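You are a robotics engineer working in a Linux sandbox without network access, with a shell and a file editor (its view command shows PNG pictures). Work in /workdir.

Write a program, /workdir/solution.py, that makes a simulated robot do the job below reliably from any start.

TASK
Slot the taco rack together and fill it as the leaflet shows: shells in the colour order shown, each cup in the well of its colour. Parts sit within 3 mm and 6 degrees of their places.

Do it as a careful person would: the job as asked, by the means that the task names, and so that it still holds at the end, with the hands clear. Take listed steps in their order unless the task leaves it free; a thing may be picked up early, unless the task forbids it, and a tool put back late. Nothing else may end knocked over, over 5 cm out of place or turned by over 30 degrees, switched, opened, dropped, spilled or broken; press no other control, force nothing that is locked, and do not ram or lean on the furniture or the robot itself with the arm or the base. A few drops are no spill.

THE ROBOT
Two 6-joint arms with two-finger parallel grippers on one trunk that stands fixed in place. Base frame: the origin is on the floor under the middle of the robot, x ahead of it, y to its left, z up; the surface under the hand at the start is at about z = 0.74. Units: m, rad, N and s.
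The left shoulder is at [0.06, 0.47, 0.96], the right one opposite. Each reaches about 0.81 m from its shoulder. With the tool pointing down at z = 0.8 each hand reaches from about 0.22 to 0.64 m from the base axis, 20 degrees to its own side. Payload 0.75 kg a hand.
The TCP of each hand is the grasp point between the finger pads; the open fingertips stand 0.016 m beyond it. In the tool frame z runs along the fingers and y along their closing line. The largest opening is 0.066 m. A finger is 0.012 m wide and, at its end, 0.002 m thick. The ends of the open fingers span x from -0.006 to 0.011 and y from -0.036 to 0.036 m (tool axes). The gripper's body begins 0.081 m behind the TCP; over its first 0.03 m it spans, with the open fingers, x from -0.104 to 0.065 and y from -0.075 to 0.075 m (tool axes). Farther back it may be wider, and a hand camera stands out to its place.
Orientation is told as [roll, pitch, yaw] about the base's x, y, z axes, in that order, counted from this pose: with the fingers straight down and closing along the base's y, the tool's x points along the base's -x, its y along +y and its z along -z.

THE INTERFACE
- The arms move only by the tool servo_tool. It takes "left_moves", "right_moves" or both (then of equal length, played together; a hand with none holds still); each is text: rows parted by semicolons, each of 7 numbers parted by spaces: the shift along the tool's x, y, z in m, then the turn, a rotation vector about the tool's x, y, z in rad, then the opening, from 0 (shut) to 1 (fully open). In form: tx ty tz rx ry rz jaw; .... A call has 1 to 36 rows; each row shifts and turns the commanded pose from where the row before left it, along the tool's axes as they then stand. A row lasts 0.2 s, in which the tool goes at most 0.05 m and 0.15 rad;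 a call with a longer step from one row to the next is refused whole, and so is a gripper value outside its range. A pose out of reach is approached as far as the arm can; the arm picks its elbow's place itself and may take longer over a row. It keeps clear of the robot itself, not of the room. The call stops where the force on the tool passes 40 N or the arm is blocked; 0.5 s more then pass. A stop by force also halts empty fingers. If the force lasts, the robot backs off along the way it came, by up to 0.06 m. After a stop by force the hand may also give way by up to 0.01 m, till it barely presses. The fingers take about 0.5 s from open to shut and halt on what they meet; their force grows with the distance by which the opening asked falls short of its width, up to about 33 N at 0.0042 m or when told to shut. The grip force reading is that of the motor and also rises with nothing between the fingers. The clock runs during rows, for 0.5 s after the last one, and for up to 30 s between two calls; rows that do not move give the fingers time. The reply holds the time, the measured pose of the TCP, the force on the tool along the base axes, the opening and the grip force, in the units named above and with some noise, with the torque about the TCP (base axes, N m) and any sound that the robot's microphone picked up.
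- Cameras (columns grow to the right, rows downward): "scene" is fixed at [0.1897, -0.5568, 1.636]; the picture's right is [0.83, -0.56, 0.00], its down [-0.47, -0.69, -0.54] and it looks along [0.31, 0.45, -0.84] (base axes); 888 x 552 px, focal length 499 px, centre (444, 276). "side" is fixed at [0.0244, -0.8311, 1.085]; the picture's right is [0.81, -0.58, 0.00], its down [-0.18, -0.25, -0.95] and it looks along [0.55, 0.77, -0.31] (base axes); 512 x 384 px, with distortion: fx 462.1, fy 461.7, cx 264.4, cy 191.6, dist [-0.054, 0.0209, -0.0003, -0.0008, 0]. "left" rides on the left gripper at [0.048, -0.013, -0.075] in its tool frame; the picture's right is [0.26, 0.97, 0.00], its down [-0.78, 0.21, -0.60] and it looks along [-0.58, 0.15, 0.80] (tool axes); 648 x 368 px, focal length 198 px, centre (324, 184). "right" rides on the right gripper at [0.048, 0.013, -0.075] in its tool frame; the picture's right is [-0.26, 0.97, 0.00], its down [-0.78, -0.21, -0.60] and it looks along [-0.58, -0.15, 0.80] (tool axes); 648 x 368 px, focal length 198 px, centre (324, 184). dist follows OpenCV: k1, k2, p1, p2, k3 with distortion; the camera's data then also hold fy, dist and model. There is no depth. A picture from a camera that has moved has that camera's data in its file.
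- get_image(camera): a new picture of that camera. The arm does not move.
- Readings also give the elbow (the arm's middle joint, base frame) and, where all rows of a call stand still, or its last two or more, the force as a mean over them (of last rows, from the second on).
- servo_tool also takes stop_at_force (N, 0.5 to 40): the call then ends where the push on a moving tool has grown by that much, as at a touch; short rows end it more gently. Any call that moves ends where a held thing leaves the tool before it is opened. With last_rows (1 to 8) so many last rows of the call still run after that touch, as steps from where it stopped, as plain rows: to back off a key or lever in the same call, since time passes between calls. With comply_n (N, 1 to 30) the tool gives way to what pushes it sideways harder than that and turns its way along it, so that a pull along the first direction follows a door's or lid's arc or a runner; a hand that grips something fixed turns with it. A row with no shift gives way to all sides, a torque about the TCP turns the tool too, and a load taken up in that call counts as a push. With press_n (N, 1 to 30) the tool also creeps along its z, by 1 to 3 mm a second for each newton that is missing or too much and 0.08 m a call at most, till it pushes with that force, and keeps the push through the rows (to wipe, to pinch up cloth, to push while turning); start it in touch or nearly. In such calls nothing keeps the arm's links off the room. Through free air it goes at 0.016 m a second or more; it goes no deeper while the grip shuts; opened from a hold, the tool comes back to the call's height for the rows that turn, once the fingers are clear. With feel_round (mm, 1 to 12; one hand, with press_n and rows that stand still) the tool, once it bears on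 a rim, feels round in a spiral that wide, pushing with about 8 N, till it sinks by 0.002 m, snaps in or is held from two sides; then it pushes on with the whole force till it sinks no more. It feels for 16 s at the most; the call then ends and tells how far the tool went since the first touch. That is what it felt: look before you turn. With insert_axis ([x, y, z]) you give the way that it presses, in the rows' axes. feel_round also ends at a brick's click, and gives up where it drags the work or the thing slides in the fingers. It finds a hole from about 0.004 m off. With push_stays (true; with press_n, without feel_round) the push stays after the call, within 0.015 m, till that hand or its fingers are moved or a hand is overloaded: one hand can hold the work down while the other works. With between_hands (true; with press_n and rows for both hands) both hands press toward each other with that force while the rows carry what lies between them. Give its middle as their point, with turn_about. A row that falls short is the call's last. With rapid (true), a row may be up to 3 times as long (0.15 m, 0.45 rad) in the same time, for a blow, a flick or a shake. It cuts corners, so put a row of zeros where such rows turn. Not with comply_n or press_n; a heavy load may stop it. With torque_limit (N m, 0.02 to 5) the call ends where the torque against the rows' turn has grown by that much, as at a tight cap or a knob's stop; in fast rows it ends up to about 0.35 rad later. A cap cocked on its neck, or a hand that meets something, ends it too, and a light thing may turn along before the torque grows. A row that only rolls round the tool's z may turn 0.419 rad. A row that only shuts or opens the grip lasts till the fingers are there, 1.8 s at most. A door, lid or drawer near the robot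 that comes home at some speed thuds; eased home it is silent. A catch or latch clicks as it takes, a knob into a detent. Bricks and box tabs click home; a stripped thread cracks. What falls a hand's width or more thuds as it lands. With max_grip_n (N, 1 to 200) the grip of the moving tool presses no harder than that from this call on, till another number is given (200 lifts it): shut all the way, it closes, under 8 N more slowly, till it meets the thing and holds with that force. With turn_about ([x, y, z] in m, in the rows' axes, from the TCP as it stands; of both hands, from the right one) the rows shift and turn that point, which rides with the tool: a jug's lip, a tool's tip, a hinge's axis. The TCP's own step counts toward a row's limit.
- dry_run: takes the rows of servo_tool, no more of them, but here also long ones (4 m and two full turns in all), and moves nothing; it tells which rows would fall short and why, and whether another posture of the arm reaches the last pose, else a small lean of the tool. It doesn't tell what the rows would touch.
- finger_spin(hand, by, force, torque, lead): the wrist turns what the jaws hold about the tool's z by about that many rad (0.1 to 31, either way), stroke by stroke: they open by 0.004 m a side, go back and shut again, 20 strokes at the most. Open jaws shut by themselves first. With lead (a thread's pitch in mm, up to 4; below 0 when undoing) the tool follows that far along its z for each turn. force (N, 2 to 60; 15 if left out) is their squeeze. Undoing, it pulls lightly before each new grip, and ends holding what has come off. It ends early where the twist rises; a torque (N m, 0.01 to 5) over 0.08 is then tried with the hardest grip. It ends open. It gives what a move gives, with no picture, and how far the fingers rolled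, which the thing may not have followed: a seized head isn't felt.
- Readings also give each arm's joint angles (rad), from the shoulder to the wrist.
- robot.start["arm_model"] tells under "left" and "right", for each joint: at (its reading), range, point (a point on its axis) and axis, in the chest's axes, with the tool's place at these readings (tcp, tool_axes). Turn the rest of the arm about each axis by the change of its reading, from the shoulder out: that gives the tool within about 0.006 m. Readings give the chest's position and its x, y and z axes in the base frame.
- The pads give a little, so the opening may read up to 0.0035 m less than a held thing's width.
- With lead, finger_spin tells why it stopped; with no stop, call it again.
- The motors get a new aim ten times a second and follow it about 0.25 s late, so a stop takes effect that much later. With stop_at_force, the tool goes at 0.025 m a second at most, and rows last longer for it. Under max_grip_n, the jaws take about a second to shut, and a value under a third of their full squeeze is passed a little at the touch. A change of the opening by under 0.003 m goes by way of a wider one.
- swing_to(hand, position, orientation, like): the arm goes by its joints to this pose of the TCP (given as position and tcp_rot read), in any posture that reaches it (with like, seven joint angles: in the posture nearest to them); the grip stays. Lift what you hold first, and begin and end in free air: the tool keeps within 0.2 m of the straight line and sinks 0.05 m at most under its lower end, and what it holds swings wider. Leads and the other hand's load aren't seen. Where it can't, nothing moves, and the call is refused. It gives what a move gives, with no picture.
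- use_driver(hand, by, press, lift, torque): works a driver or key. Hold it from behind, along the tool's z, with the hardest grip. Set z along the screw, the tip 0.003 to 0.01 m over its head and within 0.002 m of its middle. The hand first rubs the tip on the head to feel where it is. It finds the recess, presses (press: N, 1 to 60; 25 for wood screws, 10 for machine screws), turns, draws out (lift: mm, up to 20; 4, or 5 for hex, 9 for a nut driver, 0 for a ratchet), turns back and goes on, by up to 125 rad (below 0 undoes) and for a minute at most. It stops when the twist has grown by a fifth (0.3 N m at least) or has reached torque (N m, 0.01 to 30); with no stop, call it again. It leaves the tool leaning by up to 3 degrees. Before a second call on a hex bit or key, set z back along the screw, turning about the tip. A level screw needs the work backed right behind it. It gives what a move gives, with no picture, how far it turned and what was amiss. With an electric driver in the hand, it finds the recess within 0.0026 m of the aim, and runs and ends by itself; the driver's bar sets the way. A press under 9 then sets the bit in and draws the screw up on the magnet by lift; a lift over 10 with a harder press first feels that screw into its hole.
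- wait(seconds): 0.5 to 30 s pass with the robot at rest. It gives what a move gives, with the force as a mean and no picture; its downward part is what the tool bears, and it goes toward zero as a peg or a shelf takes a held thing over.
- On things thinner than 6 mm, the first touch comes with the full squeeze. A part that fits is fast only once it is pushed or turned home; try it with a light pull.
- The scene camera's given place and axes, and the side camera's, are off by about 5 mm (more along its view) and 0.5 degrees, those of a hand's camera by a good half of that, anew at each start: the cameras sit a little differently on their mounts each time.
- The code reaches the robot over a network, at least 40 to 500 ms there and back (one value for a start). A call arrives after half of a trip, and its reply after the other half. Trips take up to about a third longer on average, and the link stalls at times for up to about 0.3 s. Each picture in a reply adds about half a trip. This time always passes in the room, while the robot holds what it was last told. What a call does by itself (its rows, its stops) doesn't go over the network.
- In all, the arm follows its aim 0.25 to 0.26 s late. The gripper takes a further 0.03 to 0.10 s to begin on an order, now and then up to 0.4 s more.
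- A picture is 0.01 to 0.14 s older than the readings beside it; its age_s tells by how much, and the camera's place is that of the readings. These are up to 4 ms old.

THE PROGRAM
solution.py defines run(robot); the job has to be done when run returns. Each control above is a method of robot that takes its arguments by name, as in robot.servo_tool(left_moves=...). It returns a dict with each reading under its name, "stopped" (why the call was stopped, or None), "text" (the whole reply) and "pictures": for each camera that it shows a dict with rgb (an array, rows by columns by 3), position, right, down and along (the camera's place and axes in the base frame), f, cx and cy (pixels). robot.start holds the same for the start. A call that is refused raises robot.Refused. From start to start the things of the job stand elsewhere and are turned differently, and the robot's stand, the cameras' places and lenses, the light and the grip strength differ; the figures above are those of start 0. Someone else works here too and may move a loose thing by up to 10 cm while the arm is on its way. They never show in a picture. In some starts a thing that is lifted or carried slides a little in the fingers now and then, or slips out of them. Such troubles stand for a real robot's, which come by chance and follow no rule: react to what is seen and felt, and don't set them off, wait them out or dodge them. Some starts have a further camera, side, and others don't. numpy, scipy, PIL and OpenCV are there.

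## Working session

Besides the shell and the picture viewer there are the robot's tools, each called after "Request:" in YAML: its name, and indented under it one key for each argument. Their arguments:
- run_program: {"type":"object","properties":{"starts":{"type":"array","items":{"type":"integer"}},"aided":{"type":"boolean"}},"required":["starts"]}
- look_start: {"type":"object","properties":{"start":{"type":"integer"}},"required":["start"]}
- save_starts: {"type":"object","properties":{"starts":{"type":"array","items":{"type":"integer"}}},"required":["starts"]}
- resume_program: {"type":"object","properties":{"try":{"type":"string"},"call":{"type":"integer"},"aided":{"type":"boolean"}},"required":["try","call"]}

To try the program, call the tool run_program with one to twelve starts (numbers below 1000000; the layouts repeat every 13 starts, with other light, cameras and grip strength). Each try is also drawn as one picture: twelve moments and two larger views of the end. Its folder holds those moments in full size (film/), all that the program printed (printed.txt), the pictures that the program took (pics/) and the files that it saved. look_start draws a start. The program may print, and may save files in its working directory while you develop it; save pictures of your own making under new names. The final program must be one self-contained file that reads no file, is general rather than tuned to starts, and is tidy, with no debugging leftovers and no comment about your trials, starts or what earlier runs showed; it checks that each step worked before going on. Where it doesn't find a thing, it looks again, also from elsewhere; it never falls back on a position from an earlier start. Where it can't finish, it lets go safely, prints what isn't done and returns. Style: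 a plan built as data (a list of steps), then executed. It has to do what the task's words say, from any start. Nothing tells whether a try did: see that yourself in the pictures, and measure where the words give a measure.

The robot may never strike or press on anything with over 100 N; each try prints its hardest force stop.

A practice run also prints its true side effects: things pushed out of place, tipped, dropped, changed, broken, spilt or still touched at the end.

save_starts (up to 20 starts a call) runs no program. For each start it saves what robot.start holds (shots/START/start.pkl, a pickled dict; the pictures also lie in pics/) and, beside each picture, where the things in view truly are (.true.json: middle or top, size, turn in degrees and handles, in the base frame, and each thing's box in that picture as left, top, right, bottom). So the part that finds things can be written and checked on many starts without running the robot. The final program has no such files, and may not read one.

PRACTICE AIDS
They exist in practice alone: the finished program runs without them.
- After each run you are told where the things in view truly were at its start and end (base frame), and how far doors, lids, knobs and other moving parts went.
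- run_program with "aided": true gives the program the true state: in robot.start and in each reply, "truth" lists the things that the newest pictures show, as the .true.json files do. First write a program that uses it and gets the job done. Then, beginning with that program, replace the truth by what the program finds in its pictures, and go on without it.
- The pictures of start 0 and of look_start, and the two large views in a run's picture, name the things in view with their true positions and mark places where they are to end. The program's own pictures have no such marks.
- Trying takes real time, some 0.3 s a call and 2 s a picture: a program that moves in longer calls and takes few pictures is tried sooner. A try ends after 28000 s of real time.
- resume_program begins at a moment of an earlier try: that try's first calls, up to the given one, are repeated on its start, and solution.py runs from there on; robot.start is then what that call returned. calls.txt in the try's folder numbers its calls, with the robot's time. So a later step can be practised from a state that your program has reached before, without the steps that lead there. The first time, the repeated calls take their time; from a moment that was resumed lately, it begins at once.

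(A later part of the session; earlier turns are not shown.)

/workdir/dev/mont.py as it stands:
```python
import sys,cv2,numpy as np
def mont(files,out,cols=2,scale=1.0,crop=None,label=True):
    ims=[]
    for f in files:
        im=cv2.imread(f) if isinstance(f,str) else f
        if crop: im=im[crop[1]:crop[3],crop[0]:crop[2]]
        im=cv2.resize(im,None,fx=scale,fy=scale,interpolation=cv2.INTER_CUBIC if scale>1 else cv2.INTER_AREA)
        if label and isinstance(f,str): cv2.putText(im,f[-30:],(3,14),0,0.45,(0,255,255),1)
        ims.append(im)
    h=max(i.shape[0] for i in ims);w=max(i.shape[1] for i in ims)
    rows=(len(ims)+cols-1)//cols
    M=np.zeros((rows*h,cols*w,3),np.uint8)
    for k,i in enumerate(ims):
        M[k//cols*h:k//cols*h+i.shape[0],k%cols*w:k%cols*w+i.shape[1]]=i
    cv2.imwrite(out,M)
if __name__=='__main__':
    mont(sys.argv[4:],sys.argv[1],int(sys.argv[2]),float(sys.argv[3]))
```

View /workdir/dev/v/a.png

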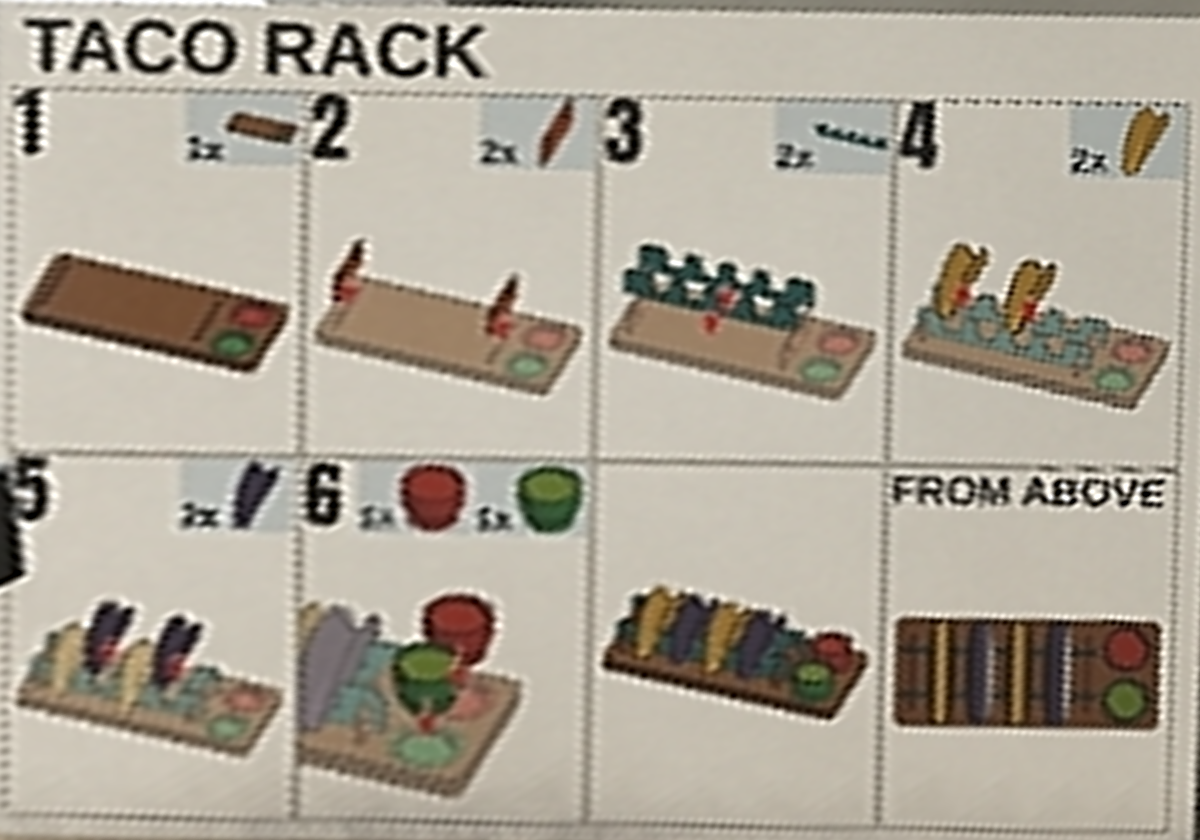

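```bash
cd /workdir; python3 - <<'E'
import cv2,numpy as np,sys
sys.path.insert(0,'dev')
from mont import mont
C={0:[[501,47],[640,161],[550,278],[443,163]],1:[[136,215],[275,101],[359,232],[254,362]],2:[[512,84],[661,172],[581,318],[451,212]],3:[[508,76],[635,195],[557,311],[448,186]],
4:[[197,207],[350,73],[417,196],[295,337]],5:[[222,249],[341,134],[398,225],[297,348]],6:[[538,140],[632,226],[571,326],[482,232]],7:[[119,235],[293,97],[379,228],[259,386]],8:[[524,47],[680,141],[582,299],[457,182]],
9:[[492,107],[627,183],[574,297],[454,209]],10:[[535,77],[644,176],[576,276],[483,173]],11:[[592,8],[723,152],[635,274],[517,128]],12:[[510,106],[643,178],[563,329],[447,234]]}
ims=[]
for s,c in C.items():
    im=cv2.imread(f'/workdir/shots/{s}/pics/000_scene.png')
    W,H=450,315
    M=cv2.getPerspectiveTransform(np.float32(c),np.float32([[0,0],[W,0],[W,H],[0,H]]))
    o=cv2.warpPerspective(im,M,(W,H),flags=cv2.INTER_CUBIC); cv2.putText(o,str(s),(300,25),0,0.8,(0,0,255),2); ims.append(o)
mont(ims,'dev/v/a.png',4)
E
```

```text
(no output)
```

View /workdir/dev/v/a.png

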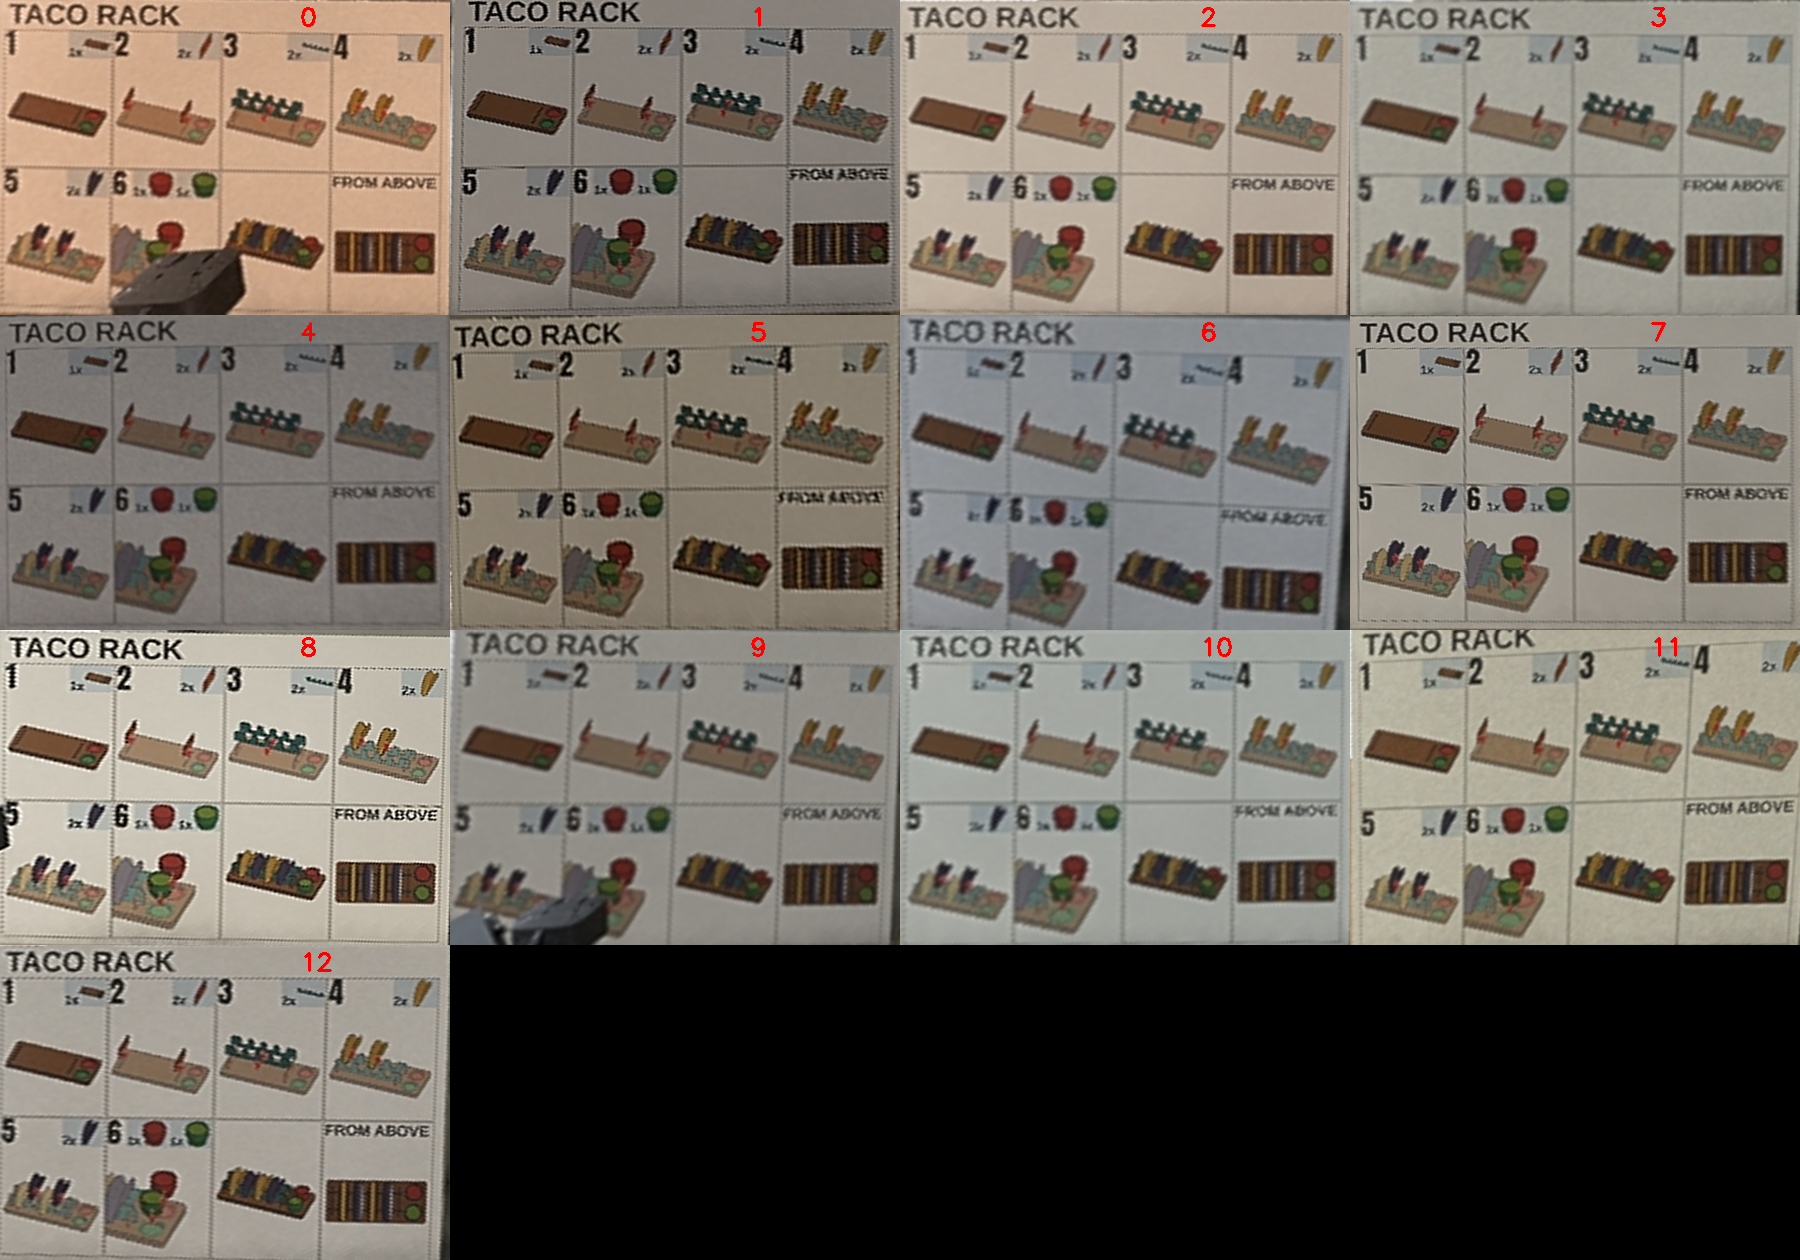

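Request:
look_start:
  start: 7

```text
clock: 0.0
left_position: [0.277, 0.0822, 1.0506]
left_tcp_rot: [0.014, 0.007, -0.004]
left_force: [-0.3, 0.3, 0.4]
left_ft_torque: [-0.02, -0.02, 0.0]
left_width: 0.0659
left_finger_force: 0.1
left_joint angles: [1.061, 0.311, 0.0, 1.183, 0.0, 1.663, 1.058]
left_elbow: [0.132, 0.34, 1.227]
right_position: [0.3621, -0.2076, 1.0549]
right_tcp_rot: [-0.012, 0.011, 0.004]
right_force: [-0.6, 0.4, -0.1]
right_ft_torque: [0.0, 0.04, 0.02]
right_width: 0.0659
right_finger_force: 0.0
right_joint angles: [0.716, 0.148, 0.0, 1.4, -0.002, 1.609, 0.71]
right_elbow: [0.138, -0.402, 1.2482]
chest position: [-0.0, 0.0001, 0.96]
chest axes: [[1.0, 0.0, 0.0], [0.0, 1.0, 0.0], [0.0, 0.0, 1.0]]
pictures: runs/002_start7/pics/000_scene.png, runs/002_start7/pics/000_right.png, runs/002_start7/pics/000_left.png, runs/002_start7/pics/000_side.png
```

View /workdir/runs/002_start7/pics/000_scene.png

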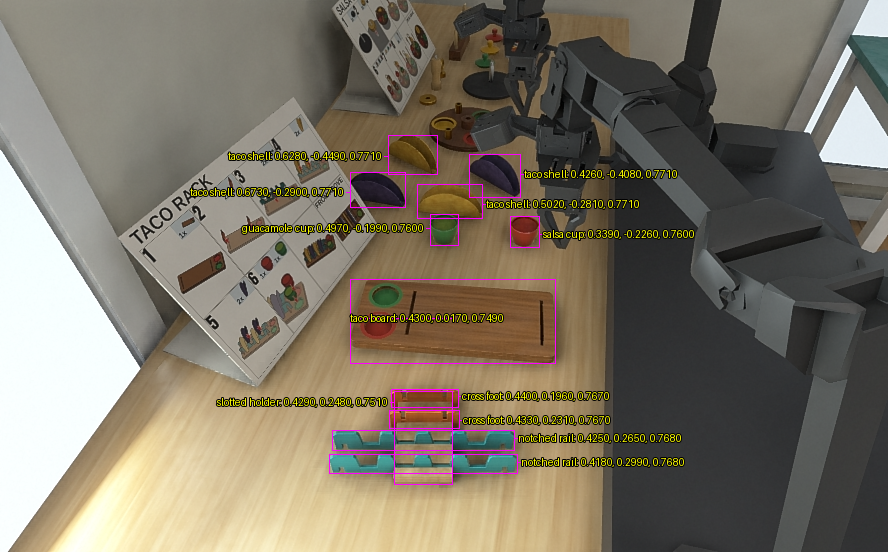

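```bash
cd /workdir; python3 - <<'E'
import cv2,numpy as np,sys
sys.path.insert(0,'dev')
from mont import mont
im=cv2.imread('shots/7/pics/000_scene.png')
a=cv2.resize(im[260:500,300:600],None,fx=5,fy=5,interpolation=cv2.INTER_CUBIC)
cv2.imwrite('dev/v/a.png',a)
E
python3 dev/mont.py dev/v/b.png 2 1.4 shots/7/pics/000_left.png shots/7/pics/000_right.png shots/4/pics/000_left.png shots/11/pics/000_left.png; ls runs runs/*
```

```text
runs:
002_start7

runs/002_start7:
pics
```

View /workdir/dev/v/a.png

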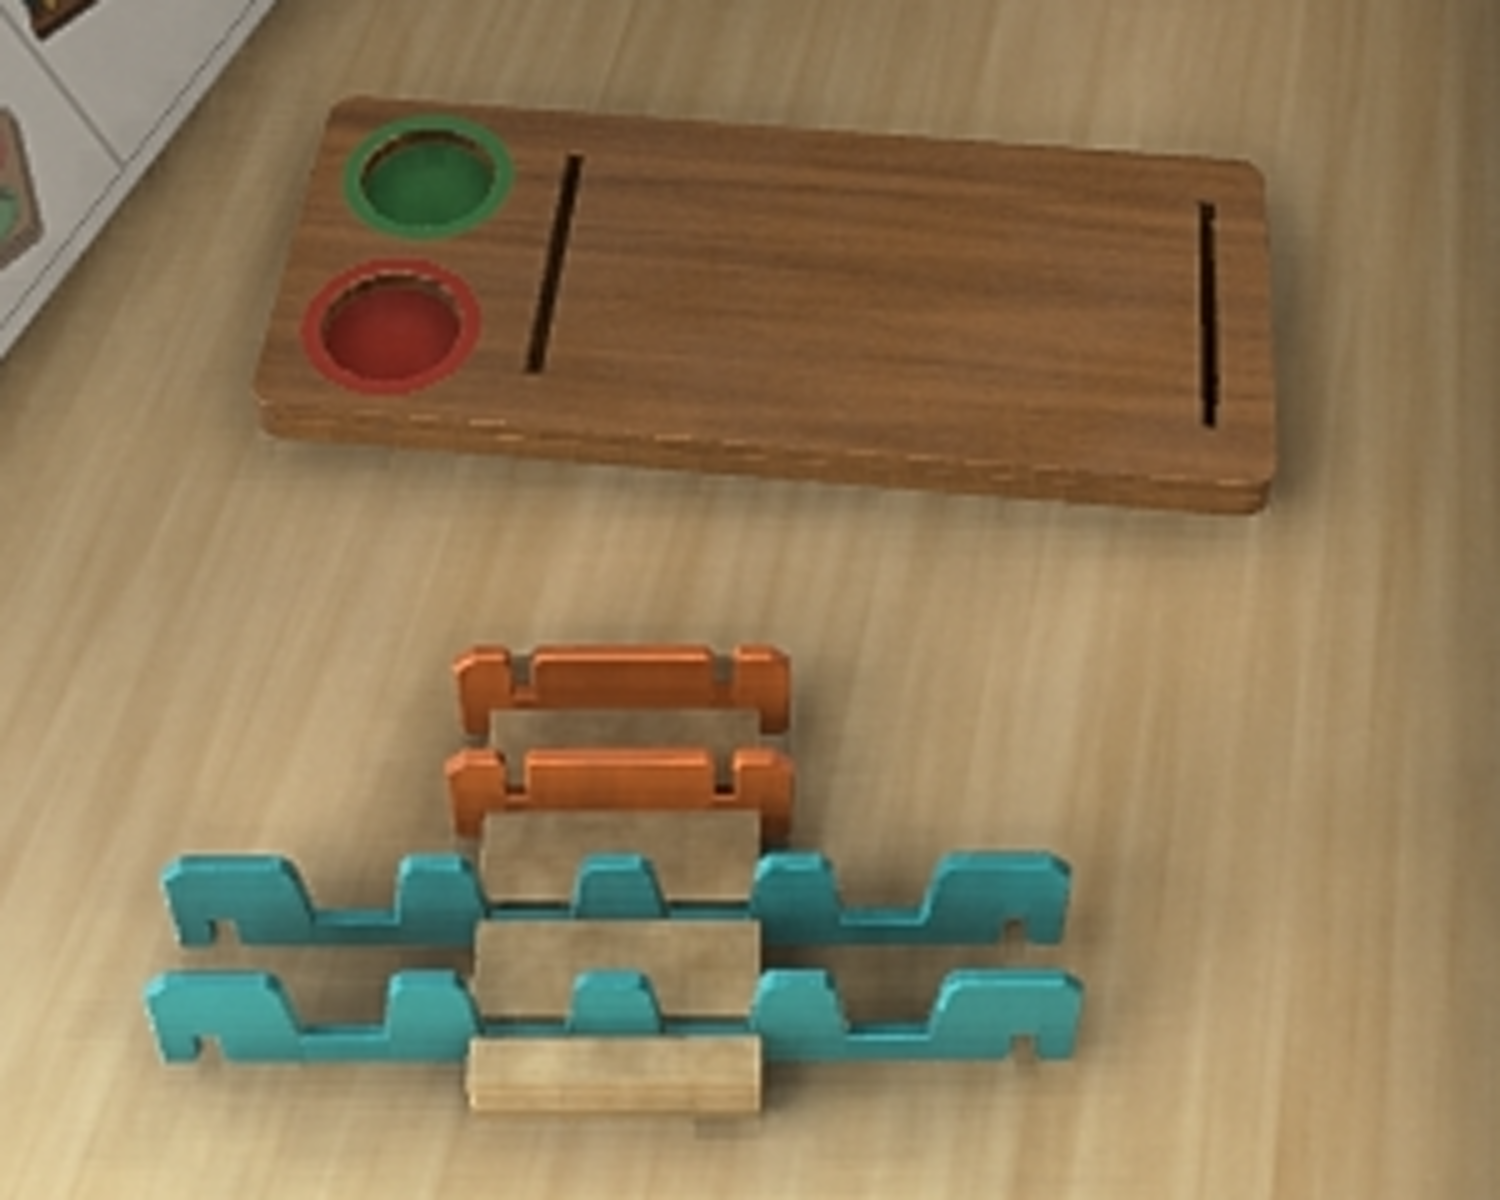

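View /workdir/dev/v/b.png

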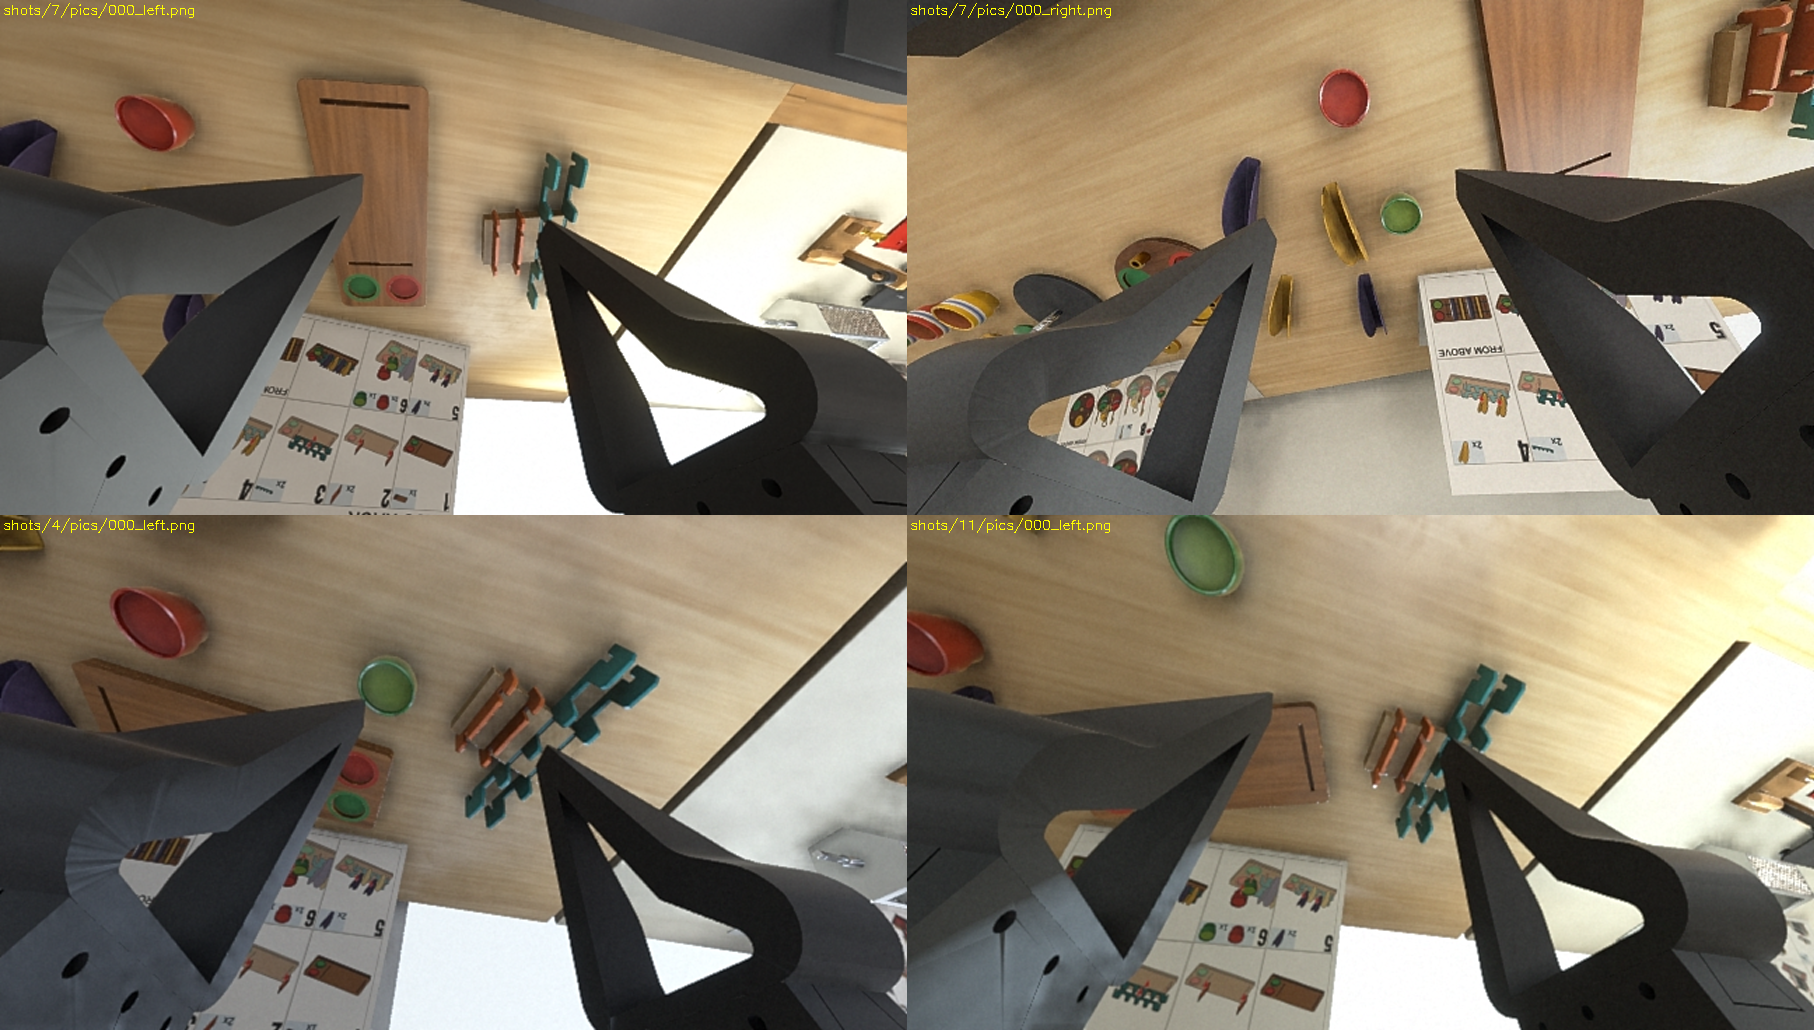

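```bash
cd /workdir; cat > dev/base.py <<'E'
import numpy as np, cv2, pickle, time
from scipy.spatial.transform import Rotation as Rot
R0=np.diag([-1.,1,-1])
def rpy(a): return Rot.from_euler('xyz',a).as_matrix()@R0
def rv(R): return Rot.from_matrix(R).as_rotvec()
def ex(v): return Rot.from_rotvec(v).as_matrix()
def down(yaw): return rpy([0,0,yaw])
LOG=[]
class X:
    def __init__(s,robot):
        s.r=robot; s.last=robot.start; s.cmd={h:s.pose(h) for h in('left','right')}; s.jaw={'left':1.,'right':1.}
    def pose(s,h): return np.array(s.last[h+'_position']),rpy(s.last[h+'_tcp_rot'])
    def rows(s,h,p,R,jaw=None,step=0.03,rstep=0.12):
        p0,R0_=s.cmd[h]; w=rv(R0_.T@R)
        n=int(max(1,np.ceil(np.linalg.norm(p-p0)/step),np.ceil(np.linalg.norm(w)/rstep)))
        if jaw is not None: s.jaw[h]=jaw
        out=[]
        for i in range(n):
            Ri=R0_@ex(w*i/n)
            out.append(list(Ri.T@(p-p0)/n)+list(w/n)+[s.jaw[h]])
        s.cmd[h]=(np.array(p),R)
        return out
    def send(s,h,rows,tag='',**k):
        t=time.time()
        r=s.r.servo_tool(**{h+'_moves':';'.join(' '.join('%.6f'%x for x in row) for row in rows)},**k)
        s.last=r; p,R=s.pose(h)
        print(tag,h,'t %.1f'%r['clock'],'p',np.round(p,4),'err mm',np.round((p-s.cmd[h][0])*1e3,1),'deg',np.round(np.degrees(rv(R@s.cmd[h][1].T)),2),'F',r[h+'_force'],'w',r[h+'_width'],r[h+'_finger_force'],r['stopped'],list(r.get('pictures',{})),'%.1fs'%(time.time()-t))
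        LOG.append(dict(tag=tag,h=h,cmd=s.cmd[h],r={k:v for k,v in r.items() if k!='pictures'}))
        return r
    def go(s,h,p,R,jaw=None,tag='',step=0.03,still=0,**k):
        rows=s.rows(h,np.array(p,float),R,jaw,step)
        rows+=[[0]*6+[s.jaw[h]]]*still
        return s.send(h,rows,tag,**k)
    def pic(s,c,tag=''):
        r=s.r.get_image(camera=c); LOG.append(dict(tag=tag,cam=c,r=r)); return r
    def save(s): pickle.dump(LOG,open('log.pkl','wb'))
def things(r,name): return [t for t in r['truth'] if t['name']==name] if isinstance(r['truth'],list) else r['truth']
E
cat dev/base.py > solution.py; cat >> solution.py <<'E'
def run(robot):
    x=X(robot)
    print(robot.start['truth'])
    r=x.go('left',[0.43,0.25,0.95],down(0.2),tag='a')
    print(r['text']); print(r.keys())
    x.go('left',*x.cmd['left'],tag='still')
    x.go('left',*x.cmd['left'],tag='still',still=5)
    r=x.pic('left','holder'); print(r['text'],r.keys(),r.get('truth'))
    x.go('left',[0.43,0.25,0.87],down(0.2),tag='b'); x.pic('left','holder')
    for d in [0.001]*6+[-0.001]*10:
        p,R=x.cmd['left']; x.go('left',p+[d,0,0],R,tag='dx')
    for d in [0.001]*6+[-0.001]*10:
        p,R=x.cmd['left']; x.go('left',p+[0,d,0],R,tag='dy')
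    for d in [0.001]*6+[-0.001]*10:
        p,R=x.cmd['left']; x.go('left',p+[0,0,d],R,tag='dz')
    x.go('left',[0.43,0.25,0.87],down(0.2),jaw=0,tag='shut',still=4); x.pic('left','shut')
    x.go('left',[0.43,0.17,0.85],down(1.77),jaw=1,tag='c'); x.pic('left','holder side')
    x.go('left',[0.43,0.33,0.85],down(-1.37),tag='c'); x.pic('left','holder side')
    x.go('left',[0.43,0.02,0.9],down(0.1),tag='d'); x.pic('left','board')
    x.go('left',[0.56,0.02,0.84],down(0.1),tag='d'); x.pic('left','board')
    x.go('left',[0.33,0.02,0.84],down(0.1),tag='d'); x.pic('left','board')
    x.go('left',[0.33,0.4,1.0],down(0.),tag='away')
    x.go('right',[0.5,-0.28,0.87],down(0.),tag='e'); x.pic('right','shell')
    x.go('right',[0.5,-0.28,0.85],down(1.57),tag='e'); x.pic('right','shell')
    x.go('right',[0.34,-0.226,0.84],down(0.),tag='e'); x.pic('right','cup')
    x.pic('scene'); x.pic('side')
    x.save()
E
```

```text
(no output)
```

Request:
run_program:
  starts: [7]
  aided: true

```text
start 7: the program ran to its end; ended at 92 s after 75 calls; force stops 0; side effects: none; picture: runs/003_start7/film.png
truly, at the start (base frame, m): taco board middle [0.43, 0.017, 0.749], turned 6.0 degrees; cross foot middle [0.433, 0.231, 0.767], turned -78.0 degrees; notched rail middle [0.418, 0.299, 0.768], turned 12.0 degrees; cross foot middle [0.44, 0.196, 0.767], turned -78.0 degrees; notched rail middle [0.425, 0.265, 0.768], turned 12.0 degrees; taco shell middle [0.628, -0.449, 0.771], turned 63.0 degrees; taco shell middle [0.673, -0.29, 0.771], turned 87.0 degrees; taco shell middle [0.502, -0.281, 0.771], turned 92.0 degrees; taco shell middle [0.426, -0.408, 0.771], turned -123.0 degrees; guacamole cup middle [0.497, -0.199, 0.76], turned -17.0 degrees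; salsa cup middle [0.339, -0.226, 0.76], turned 157.0 degrees; slotted holder middle [0.429, 0.248, 0.751], turned -78.0 degrees
truly, at the end (base frame, m): taco board middle [0.43, 0.017, 0.749], turned 6.0 degrees; cross foot middle [0.433, 0.231, 0.767], turned -78.0 degrees; notched rail middle [0.418, 0.299, 0.768], turned 12.0 degrees; cross foot middle [0.44, 0.196, 0.767], turned -78.0 degrees; notched rail middle [0.425, 0.265, 0.768], turned 12.0 degrees; taco shell middle [0.628, -0.449, 0.771], turned 63.0 degrees; taco shell middle [0.673, -0.29, 0.771], turned 87.0 degrees; taco shell middle [0.502, -0.281, 0.771], turned 92.0 degrees; taco shell middle [0.426, -0.408, 0.771], turned -123.0 degrees; guacamole cup middle [0.497, -0.199, 0.76], turned -17.0 degrees; salsa cup middle [0.339, -0.226, 0.76], turned 157.0 degrees; slotted holder middle [0.429, 0.248, 0.751], turned -78.0 degrees; turntable middle [0.525, -0.615, 0.759], turned -90.0 degrees
 err mm [-2.1  0.4 -4. ] deg [0.14 0.73 0.17] F [0.2, -0.1, -0.7] w 0.0659 0.0 None [] 0.6s
dz left t 48.4 p [0.4239 0.2464 0.8701] err mm [-2.1  0.4 -2.9] deg [0.09 0.72 0.17] F [0.5, -0.1, 0.1] w 0.0659 0.1 None [] 0.6s
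dz left t 49.4 p [0.4244 0.2461 0.8701] err mm [-1.6  0.1 -1.9] deg [0.01 0.53 0.17] F [0.0, -0.9, -0.2] w 0.0659 0.0 None [] 0.7s
dz left t 50.4 p [0.4247 0.2461 0.8703] err mm [-1.3  0.1 -0.7] deg [0.01 0.53 0.06] F [-0.1, 0.3, 0.0] w 0.0659 0.0 None [] 0.7s
dz left t 51.4 p [0.4249 0.2459 0.8703] err mm [-1.1 -0.1  0.3] deg [-0.08  0.39  0.06] F [-0.7, 0.6, -0.3] w 0.0659 0.1 None [] 1.3s
dz left t 52.4 p [0.4257 0.2452 0.87  ] err mm [-0.3 -0.8  1. ] deg [-0.15  0.15  0.06] F [-0.7, -0.4, 0.4] w 0.0659 0.1 None [] 0.6s
dz left t 53.3 p [0.4262 0.2449 0.8699] err mm [ 0.2 -1.1  1.9] deg [-0.3   0.06  0.06] F [1.5, 0.6, 1.4] w 0.0659 0.0 None [] 0.6s
dz left t 54.3 p [0.4264 0.2448 0.8695] err mm [ 0.4 -1.2  2.5] deg [-0.3   0.06  0.06] F [-1.8, -0.2, 0.7] w 0.0659 0.2 None [] 0.6s
dz left t 55.3 p [0.4267 0.2447 0.8694] err mm [ 0.7 -1.3  3.4] deg [-0.39 -0.08  0.06] F [0.2, -0.3, 2.1] w 0.0659 0.0 None [] 0.6s
shut left t 57.1 p [0.4279 0.2487 0.8691] err mm [-2.1 -1.3 -0.9] deg [-0.27  0.18  0.12] F [-0.9, 0.7, -1.2] w 0.0 24.3 None [] 1.0s
c left t 61.1 p [0.4283 0.1713 0.8524] err mm [-1.7  1.3  2.4] deg [-0.34  0.22 -0.23] F [-3.3, 3.0, 0.5] w 0.0659 0.0 None [] 2.2s
c left t 67.7 p [0.4271 0.3262 0.8445] err mm [-2.9 -3.8 -5.5] deg [-0.15  1.31  0.12] F [4.1, -1.1, -1.2] w 0.0659 0.1 None [] 3.4s
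d left t 71.6 p [0.4294 0.0216 0.9   ] err mm [-0.6  1.6  0. ] deg [ 0.26  0.31 -0.23] F [-3.4, 5.3, -0.9] w 0.0659 0.0 None [] 2.0s
d left t 73.0 p [0.4427 0.0226 0.8906] err mm [-117.3    2.6   50.6] deg [0.52 0.57 0.4 ] F [0.1, 0.3, 0.4] w 0.0659 0.1 None [] 0.8s
d left t 76.0 p [0.2141 0.0185 0.8853] err mm [-115.9   -1.5   45.3] deg [ 1.18  0.29 -0.  ] F [1.8, -5.2, -0.2] w 0.0659 0.1 None [] 1.6s
away left t 80.0 p [0.2099 0.3998 1.05  ] err mm [-120.1   -0.2   50. ] deg [-0.4  0.4  0.4] F [0.4, -0.1, -1.7] w 0.0659 0.1 None [] 2.2s
e right t 82.6 p [ 0.496  -0.2807  0.8701] err mm [-4.  -0.7  0.1] deg [-0.17  0.69 -0.34] F [-4.4, -1.5, 0.3] w 0.0659 0.1 None [] 2.1s
e right t 86.7 p [ 0.5007 -0.2782  0.854 ] err mm [0.7 1.8 4. ] deg [ 0.52 -0.12 -0.34] F [-0.5, 0.3, 1.5] w 0.0659 0.1 None [] 2.4s
e right t 90.7 p [ 0.3414 -0.2271  0.8368] err mm [ 1.4 -1.1 -3.2] deg [-0.11  0.23  0.06] F [3.8, 2.9, -2.0] w 0.0659 0.1 None [] 2.2s
```

```bash
cd /workdir; ls -R runs/003_start7 | head -70; cut -c1-260 runs/003_start7/printed.txt | head -90; head -5 runs/003_start7/calls.txt | cut -c1-300
```

```text
runs/003_start7:
calls.txt
film
film.png
log.pkl
pics
printed.txt
solution.py

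runs/003_start7/film:
00_0s.png
01_5s.png
02_17s.png
03_23s.png
04_34s.png
05_39s.png
06_50s.png
07_57s.png
08_73s.png
09_80s.png
10_91s.png
11_92s.png

runs/003_start7/pics:
000_left.json
000_left.png
000_right.json
000_right.png
000_scene.json
000_scene.png
000_side.json
000_side.png
005_left.json
005_left.png
007_left.json
007_left.png
066_left.json
066_left.png
068_left.json
068_left.png
071_left.json
071_left.png
073_left.json
073_left.png
076_left.json
076_left.png
078_left.json
078_left.png
082_right.json
082_right.png
085_right.json
085_right.png
087_right.json
087_right.png
088_scene.json
088_scene.png
089_side.json
089_side.png
[{'name': 'taco board', 'centre': [0.43, 0.017, 0.749], 'size': [0.34, 0.146, 0.018], 'yaw': 6.0, 'tilt': 0, 'foot_top_z': [0.74, 0.758]}, {'name': 'cross foot', 'centre': [0.433, 0.231, 0.767], 'size': [0.005, 0.1, 0.042], 'yaw': -78.0, 'tilt': 0, 'foot_top_z
a left t 2.5 p [0.4295 0.2499 0.9536] err mm [-0.5 -0.1  3.6] deg [-0.48 -0.22  0.34] F [0.5, -0.1, 1.4] w 0.0659 0.2 None [] 1.4s
clock: 2.5
left_position: [0.4295, 0.2499, 0.9536]
left_tcp_rot: [-0.009, -0.002, 0.206]
left_force: [0.5, -0.1, 1.4]
left_ft_torque: [0.04, 0.11, -0.02]
left_width: 0.0659
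left_finger_force: 0.2
left_joint angles: [0.534, 0.278, 0.0, 1.56, 0.005, 1.299, 0.738]
left_elbow: [0.1799, 0.3991, 1.2321]
right_position: [0.362, -0.2077, 1.0548]
right_tcp_rot: [-0.012, 0.011, 0.004]
right_force: [0.0, 0.6, 0.4]
right_ft_torque: [0.0, 0.09, -0.02]
right_width: 0.0659
right_finger_force: 0.0
right_joint angles: [0.716, 0.148, 0.0, 1.4, -0.002, 1.609, 0.71]
right_elbow: [0.138, -0.402, 1.2482]
left joints allow a turn about the tool's z of: [3.665, -2.269]
chest position: [-0.0, 0.0001, 0.96]
chest axes: [[1.0, 0.0, 0.0], [0.0, 1.0, 0.0], [0.0, 0.0, 1.0]]
dict_keys(['stopped', 'text', 'clock', 'left_position', 'left_tcp_rot', 'left_force', 'left_ft_torque', 'left_width', 'left_finger_force', 'left_joint angles', 'left_elbow', 'right_position', 'right_tcp_rot', 'right_force', 'right_ft_torque', 'right_width', 'r
still left t 3.5 p [0.4295 0.2501 0.9528] err mm [-0.5  0.1  2.8] deg [-0.48 -0.22  0.23] F [0.0, -0.8, 0.9] w 0.0659 0.1 None [] 0.5s
still left t 5.5 p [0.4294 0.2502 0.9523] err mm [-0.6  0.2  2.3] deg [-0.39 -0.08  0.23] F [0.5, 1.1, 1.9] w 0.0659 0.3 None [] 1.0s
taken dict_keys(['stopped', 'text', 'taken', 'truth', 'pictures']) [{'name': 'taco board', 'centre': [0.43, 0.017, 0.749], 'size': [0.34, 0.146, 0.018], 'yaw': 6.0, 'tilt': 0, 'foot_top_z': [0.74, 0.758]}, {'name': 'cross foot', 'centre': [0.433, 0.231, 0.767]
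b left t 7.3 p [0.4311 0.2487 0.8748] err mm [ 1.1 -1.3  4.8] deg [-0.48 -0.22  0.34] F [0.0, 0.4, 0.5] w 0.0659 0.1 None [] 0.9s
dx left t 8.7 p [0.4311 0.2491 0.873 ] err mm [ 0.1 -0.9  3. ] deg [-0.39 -0.08  0.23] F [-2.0, 1.0, 0.9] w 0.0659 0.2 None [] 0.6s
dx left t 9.7 p [0.4305 0.2493 0.8713] err mm [-1.5 -0.7  1.3] deg [-0.35 -0.01  0.23] F [-3.0, 2.3, 0.5] w 0.0659 0.1 None [] 0.6s
dx left t 10.7 p [0.4304 0.2491 0.8705] err mm [-2.6 -0.9  0.5] deg [-0.26  0.12  0.23] F [-2.3, 2.2, 0.5] w 0.0659 0.1 None [] 0.6s
dx left t 11.7 p [0.4314 0.2487 0.8706] err mm [-2.6 -1.3  0.6] deg [-0.24  0.01  0.17] F [-3.4, 2.2, -0.1] w 0.0659 0.1 None [] 1.1s
dx left t 12.7 p [0.4323 0.2482 0.8707] err mm [-2.7 -1.8  0.7] deg [-0.35 -0.01  0.17] F [-4.5, 1.8, -0.4] w 0.0659 0.1 None [] 0.6s
dx left t 13.7 p [0.4333 0.2486 0.8705] err mm [-2.7 -1.4  0.5] deg [-0.35 -0.01  0.17] F [-3.3, 1.1, -0.3] w 0.0659 0.0 None [] 0.6s
dx left t 14.7 p [0.4335 0.2485 0.8706] err mm [-1.5 -1.5  0.6] deg [-0.35 -0.01  0.17] F [-1.7, 0.7, 0.4] w 0.0659 0.1 None [] 0.6s
dx left t 15.7 p [0.4335 0.2485 0.8706] err mm [-0.5 -1.5  0.6] deg [-0.35 -0.01  0.17] F [-0.5, -0.2, 0.5] w 0.0659 0.1 None [] 0.6s
dx left t 16.6 p [0.4334 0.2485 0.8705] err mm [ 0.4 -1.5  0.5] deg [-0.35 -0.01  0.17] F [1.0, -1.1, 0.2] w 0.0659 0.1 None [] 0.6s
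dx left t 17.6 p [0.4328 0.2487 0.87  ] err mm [ 0.8 -1.3  0. ] deg [-0.26  0.12  0.17] F [1.7, -1.0, 0.5] w 0.0659 0.0 None [] 1.2s
dx left t 18.6 p [0.431  0.2494 0.8687] err mm [ 0.  -0.6 -1.3] deg [-0.08  0.39  0.11] F [2.2, -1.0, 0.3] w 0.0659 0.1 None [] 0.5s
dx left t 19.6 p [0.4307 0.2496 0.8684] err mm [ 0.7 -0.4 -1.6] deg [-0.08  0.39  0.11] F [2.0, -1.3, -0.1] w 0.0659 0.1 None [] 0.6s
dx left t 20.6 p [0.4289 0.2493 0.8675] err mm [-0.1 -0.7 -2.5] deg [0.11 0.61 0.11] F [3.3, -1.1, 0.1] w 0.0659 0.1 None [] 0.6s
dx left t 21.6 p [0.4285 0.2495 0.8667] err mm [ 0.5 -0.5 -3.3] deg [0.11 0.61 0.11] F [3.6, -1.2, 0.0] w 0.0659 0.0 None [] 0.6s
dx left t 22.6 p [0.4265 0.2495 0.8651] err mm [-0.5 -0.5 -4.9] deg [0.12 0.84 0.11] F [3.0, -1.5, -0.7] w 0.0659 0.1 None [] 0.6s
dx left t 23.6 p [0.4255 0.2499 0.8642] err mm [-0.5 -0.1 -5.8] deg [0.23 0.87 0.11] F [3.5, -2.8, 0.2] w 0.0659 0.1 None [] 1.2s
dy left t 24.5 p [0.4251 0.2502 0.8639] err mm [-0.9 -0.8 -6.1] deg [0.21 0.98 0.11] F [4.7, -2.0, -1.3] w 0.0659 0.1 None [] 0.6s
dy left t 25.5 p [0.4241 0.2506 0.8633] err mm [-1.9 -1.4 -6.7] deg [0.31 1.06 0.17] F [4.3, -2.1, -1.0] w 0.0659 0.0 None [] 0.6s
dy left t 26.5 p [0.4241 0.2518 0.863 ] err mm [-1.9 -1.2 -7. ] deg [0.31 1.06 0.17] F [3.8, -3.1, -1.1] w 0.0659 0.0 None [] 0.6s
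dy left t 27.5 p [0.424  0.2519 0.8631] err mm [-2.  -2.1 -6.9] deg [0.31 1.06 0.17] F [4.8, -1.9, -0.9] w 0.0659 0.1 None [] 0.6s
dy left t 28.5 p [0.4244 0.2527 0.8642] err mm [-1.6 -2.3 -5.8] deg [0.32 1.   0.17] F [4.4, -2.7, -1.1] w 0.0659 0.1 None [] 0.6s
dy left t 29.5 p [0.4243 0.2538 0.8638] err mm [-1.7 -2.2 -6.2] deg [0.32 1.   0.17] F [3.9, -3.3, -1.3] w 0.0659 0.0 None [] 1.2s
dy left t 30.4 p [0.4242 0.2538 0.8639] err mm [-1.8 -1.2 -6.1] deg [0.32 1.   0.17] F [3.8, -2.9, 0.2] w 0.0659 0.0 None [] 0.6s
dy left t 31.4 p [0.4241 0.2538 0.864 ] err mm [-1.9 -0.2 -6. ] deg [0.32 1.   0.17] F [2.5, -1.2, -2.1] w 0.0659 0.1 None [] 0.5s
dy left t 32.4 p [0.424  0.2535 0.8641] err mm [-2.   0.5 -5.9] deg [0.32 1.   0.17] F [2.1, -1.1, -1.1] w 0.0659 0.1 None [] 0.6s
dy left t 33.4 p [0.4233 0.2523 0.8644] err mm [-2.7  0.3 -5.6] deg [0.21 0.98 0.17] F [0.8, -1.1, -1.8] w 0.0659 0.1 None [] 0.6s
dy left t 34.4 p [0.4233 0.2519 0.8646] err mm [-2.7  0.9 -5.4] deg [0.21 0.98 0.17] F [-1.5, 1.1, -1.8] w 0.0659 0.1 None [] 0.6s
dy left t 35.4 p [0.4234 0.2515 0.8651] err mm [-2.6  1.5 -4.9] deg [0.23 0.87 0.11] F [-1.5, 1.0, -1.6] w 0.0659 0.1 None [] 1.2s
dy left t 36.4 p [0.4232 0.2493 0.8659] err mm [-2.8  0.3 -4.1] deg [0.14 0.73 0.06] F [-1.5, 0.6, -0.7] w 0.0659 0.0 None [] 0.7s
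dy left t 37.4 p [0.4243 0.2485 0.8666] err mm [-1.7  0.5 -3.4] deg [0.01 0.53 0.11] F [-1.1, 0.7, -0.5] w 0.0659 0.0 None [] 0.8s
dy left t 38.4 p [0.4241 0.2469 0.8675] err mm [-1.9 -0.1 -2.5] deg [0.01 0.53 0.11] F [-0.8, 1.4, -1.1] w 0.0659 0.2 None [] 0.6s
dy left t 39.4 p [0.424  0.2466 0.8676] err mm [-2.   0.6 -2.4] deg [0.01 0.53 0.11] F [-1.7, 1.3, -0.8] w 0.0659 0.0 None [] 0.6s
dz left t 40.4 p [0.4242 0.2466 0.8679] err mm [-1.8  0.6 -3.1] deg [0.01 0.53 0.11] F [-1.5, 1.8, -0.8] w 0.0659 0.1 None [] 1.2s
dz left t 41.4 p [0.4245 0.2464 0.8688] err mm [-1.5  0.4 -3.2] deg [0.01 0.53 0.11] F [-0.8, 1.1, -1.4] w 0.0659 0.0 None [] 0.6s
dz left t 42.4 p [0.4245 0.2464 0.8691] err mm [-1.5  0.4 -3.9] deg [0.01 0.53 0.11] F [-0.2, 0.9, -1.3] w 0.0659 0.1 None [] 0.6s
dz left t 43.4 p [0.4241 0.2466 0.8693] err mm [-1.9  0.6 -4.7] deg [0.09 0.72 0.17] F [-1.5, -0.2, -1.2] w 0.0659 0.0 None [] 0.6s
dz left t 44.4 p [0.4237 0.2467 0.8695] err mm [-2.3  0.7 -5.5] deg [0.14 0.73 0.17] F [0.3, 0.5, -1.1] w 0.0659 0.0 None [] 0.6s
dz left t 45.3 p [0.4238 0.2466 0.8697] err mm [-2.2  0.6 -6.3] deg [0.14 0.73 0.17] F [1.7, 0.7, -1.7] w 0.0659 0.0 None [] 0.6s
dz left t 46.3 p [0.4239 0.2465 0.8699] err mm [-2.1  0.5 -5.1] deg [0.14 0.73 0.17] F [-0.3, -0.1, -1.5] w 0.0659 0.0 None [] 1.3s
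dz left t 47.4 p [0.4239 0.2464 0.87  ] err mm [-2.1  0.4 -4. ] deg [0.14 0.73 0.17] F [0.2, -0.1, -0.7] w 0.0659 0.0 None [] 0.6s
dz left t 48.4 p [0.4239 0.2464 0.8701] err mm [-2.1  0.4 -2.9] deg [0.09 0.72 0.17] F [0.5, -0.1, 0.1] w 0.0659 0.1 None [] 0.6s
dz left t 49.4 p [0.4244 0.2461 0.8701] err mm [-1.6  0.1 -1.9] deg [0.01 0.53 0.17] F [0.0, -0.9, -0.2] w 0.0659 0.0 None [] 0.7s
dz left t 50.4 p [0.4247 0.2461 0.8703] err mm [-1.3  0.1 -0.7] deg [0.01 0.53 0.06] F [-0.1, 0.3, 0.0] w 0.0659 0.0 None [] 0.7s
dz left t 51.4 p [0.4249 0.2459 0.8703] err mm [-1.1 -0.1  0.3] deg [-0.08  0.39  0.06] F [-0.7, 0.6, -0.3] w 0.0659 0.1 None [] 1.3s
dz left t 52.4 p [0.4257 0.2452 0.87  ] err mm [-0.3 -0.8  1. ] deg [-0.15  0.15  0.06] F [-0.7, -0.4, 0.4] w 0.0659 0.1 None [] 0.6s
dz left t 53.3 p [0.4262 0.2449 0.8699] err mm [ 0.2 -1.1  1.9] deg [-0.3   0.06  0.06] F [1.5, 0.6, 1.4] w 0.0659 0.0 None [] 0.6s
dz left t 54.3 p [0.4264 0.2448 0.8695] err mm [ 0.4 -1.2  2.5] deg [-0.3   0.06  0.06] F [-1.8, -0.2, 0.7] w 0.0659 0.2 None [] 0.6s
dz left t 55.3 p [0.4267 0.2447 0.8694] err mm [ 0.7 -1.3  3.4] deg [-0.39 -0.08  0.06] F [0.2, -0.3, 2.1] w 0.0659 0.0 None [] 0.6s
shut left t 57.1 p [0.4279 0.2487 0.8691] err mm [-2.1 -1.3 -0.9] deg [-0.27  0.18  0.12] F [-0.9, 0.7, -1.2] w 0.0 24.3 None [] 1.0s
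c left t 61.1 p [0.4283 0.1713 0.8524] err mm [-1.7  1.3  2.4] deg [-0.34  0.22 -0.23] F [-3.3, 3.0, 0.5] w 0.0659 0.0 None [] 2.2s
c left t 67.7 p [0.4271 0.3262 0.8445] err mm [-2.9 -3.8 -5.5] deg [-0.15  1.31  0.12] F [4.1, -1.1, -1.2] w 0.0659 0.1 None [] 3.4s
d left t 71.6 p [0.4294 0.0216 0.9   ] err mm [-0.6  1.6  0. ] deg [ 0.26  0.31 -0.23] F [-3.4, 5.3, -0.9] w 0.0659 0.0 None [] 2.0s
d left t 73.0 p [0.4427 0.0226 0.8906] err mm [-117.3    2.6   50.6] deg [0.52 0.57 0.4 ] F [0.1, 0.3, 0.4] w 0.0659 0.1 None [] 0.8s
d left t 76.0 p [0.2141 0.0185 0.8853] err mm [-115.9   -1.5   45.3] deg [ 1.18  0.29 -0.  ] F [1.8, -5.2, -0.2] w 0.0659 0.1 None [] 1.6s
away left t 80.0 p [0.2099 0.3998 1.05  ] err mm [-120.1   -0.2   50. ] deg [-0.4  0.4  0.4] F [0.4, -0.1, -1.7] w 0.0659 0.1 None [] 2.2s
e right t 82.6 p [ 0.496  -0.2807  0.8701] err mm [-4.  -0.7  0.1] deg [-0.17  0.69 -0.34] F [-4.4, -1.5, 0.3] w 0.0659 0.1 None [] 2.1s
e right t 86.7 p [ 0.5007 -0.2782  0.854 ] err mm [0.7 1.8 4. ] deg [ 0.52 -0.12 -0.34] F [-0.5, 0.3, 1.5] w 0.0659 0.1 None [] 2.4s
e right t 90.7 p [ 0.3414 -0.2271  0.8368] err mm [ 1.4 -1.1 -3.2] deg [-0.11  0.23  0.06] F [3.8, 2.9, -2.0] w 0.0659 0.1 None [] 2.2s
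1 2.5 s servo_tool
2 3.5 s servo_tool
3 5.5 s servo_tool
4 5.8 s get_image
5 7.3 s servo_tool
```

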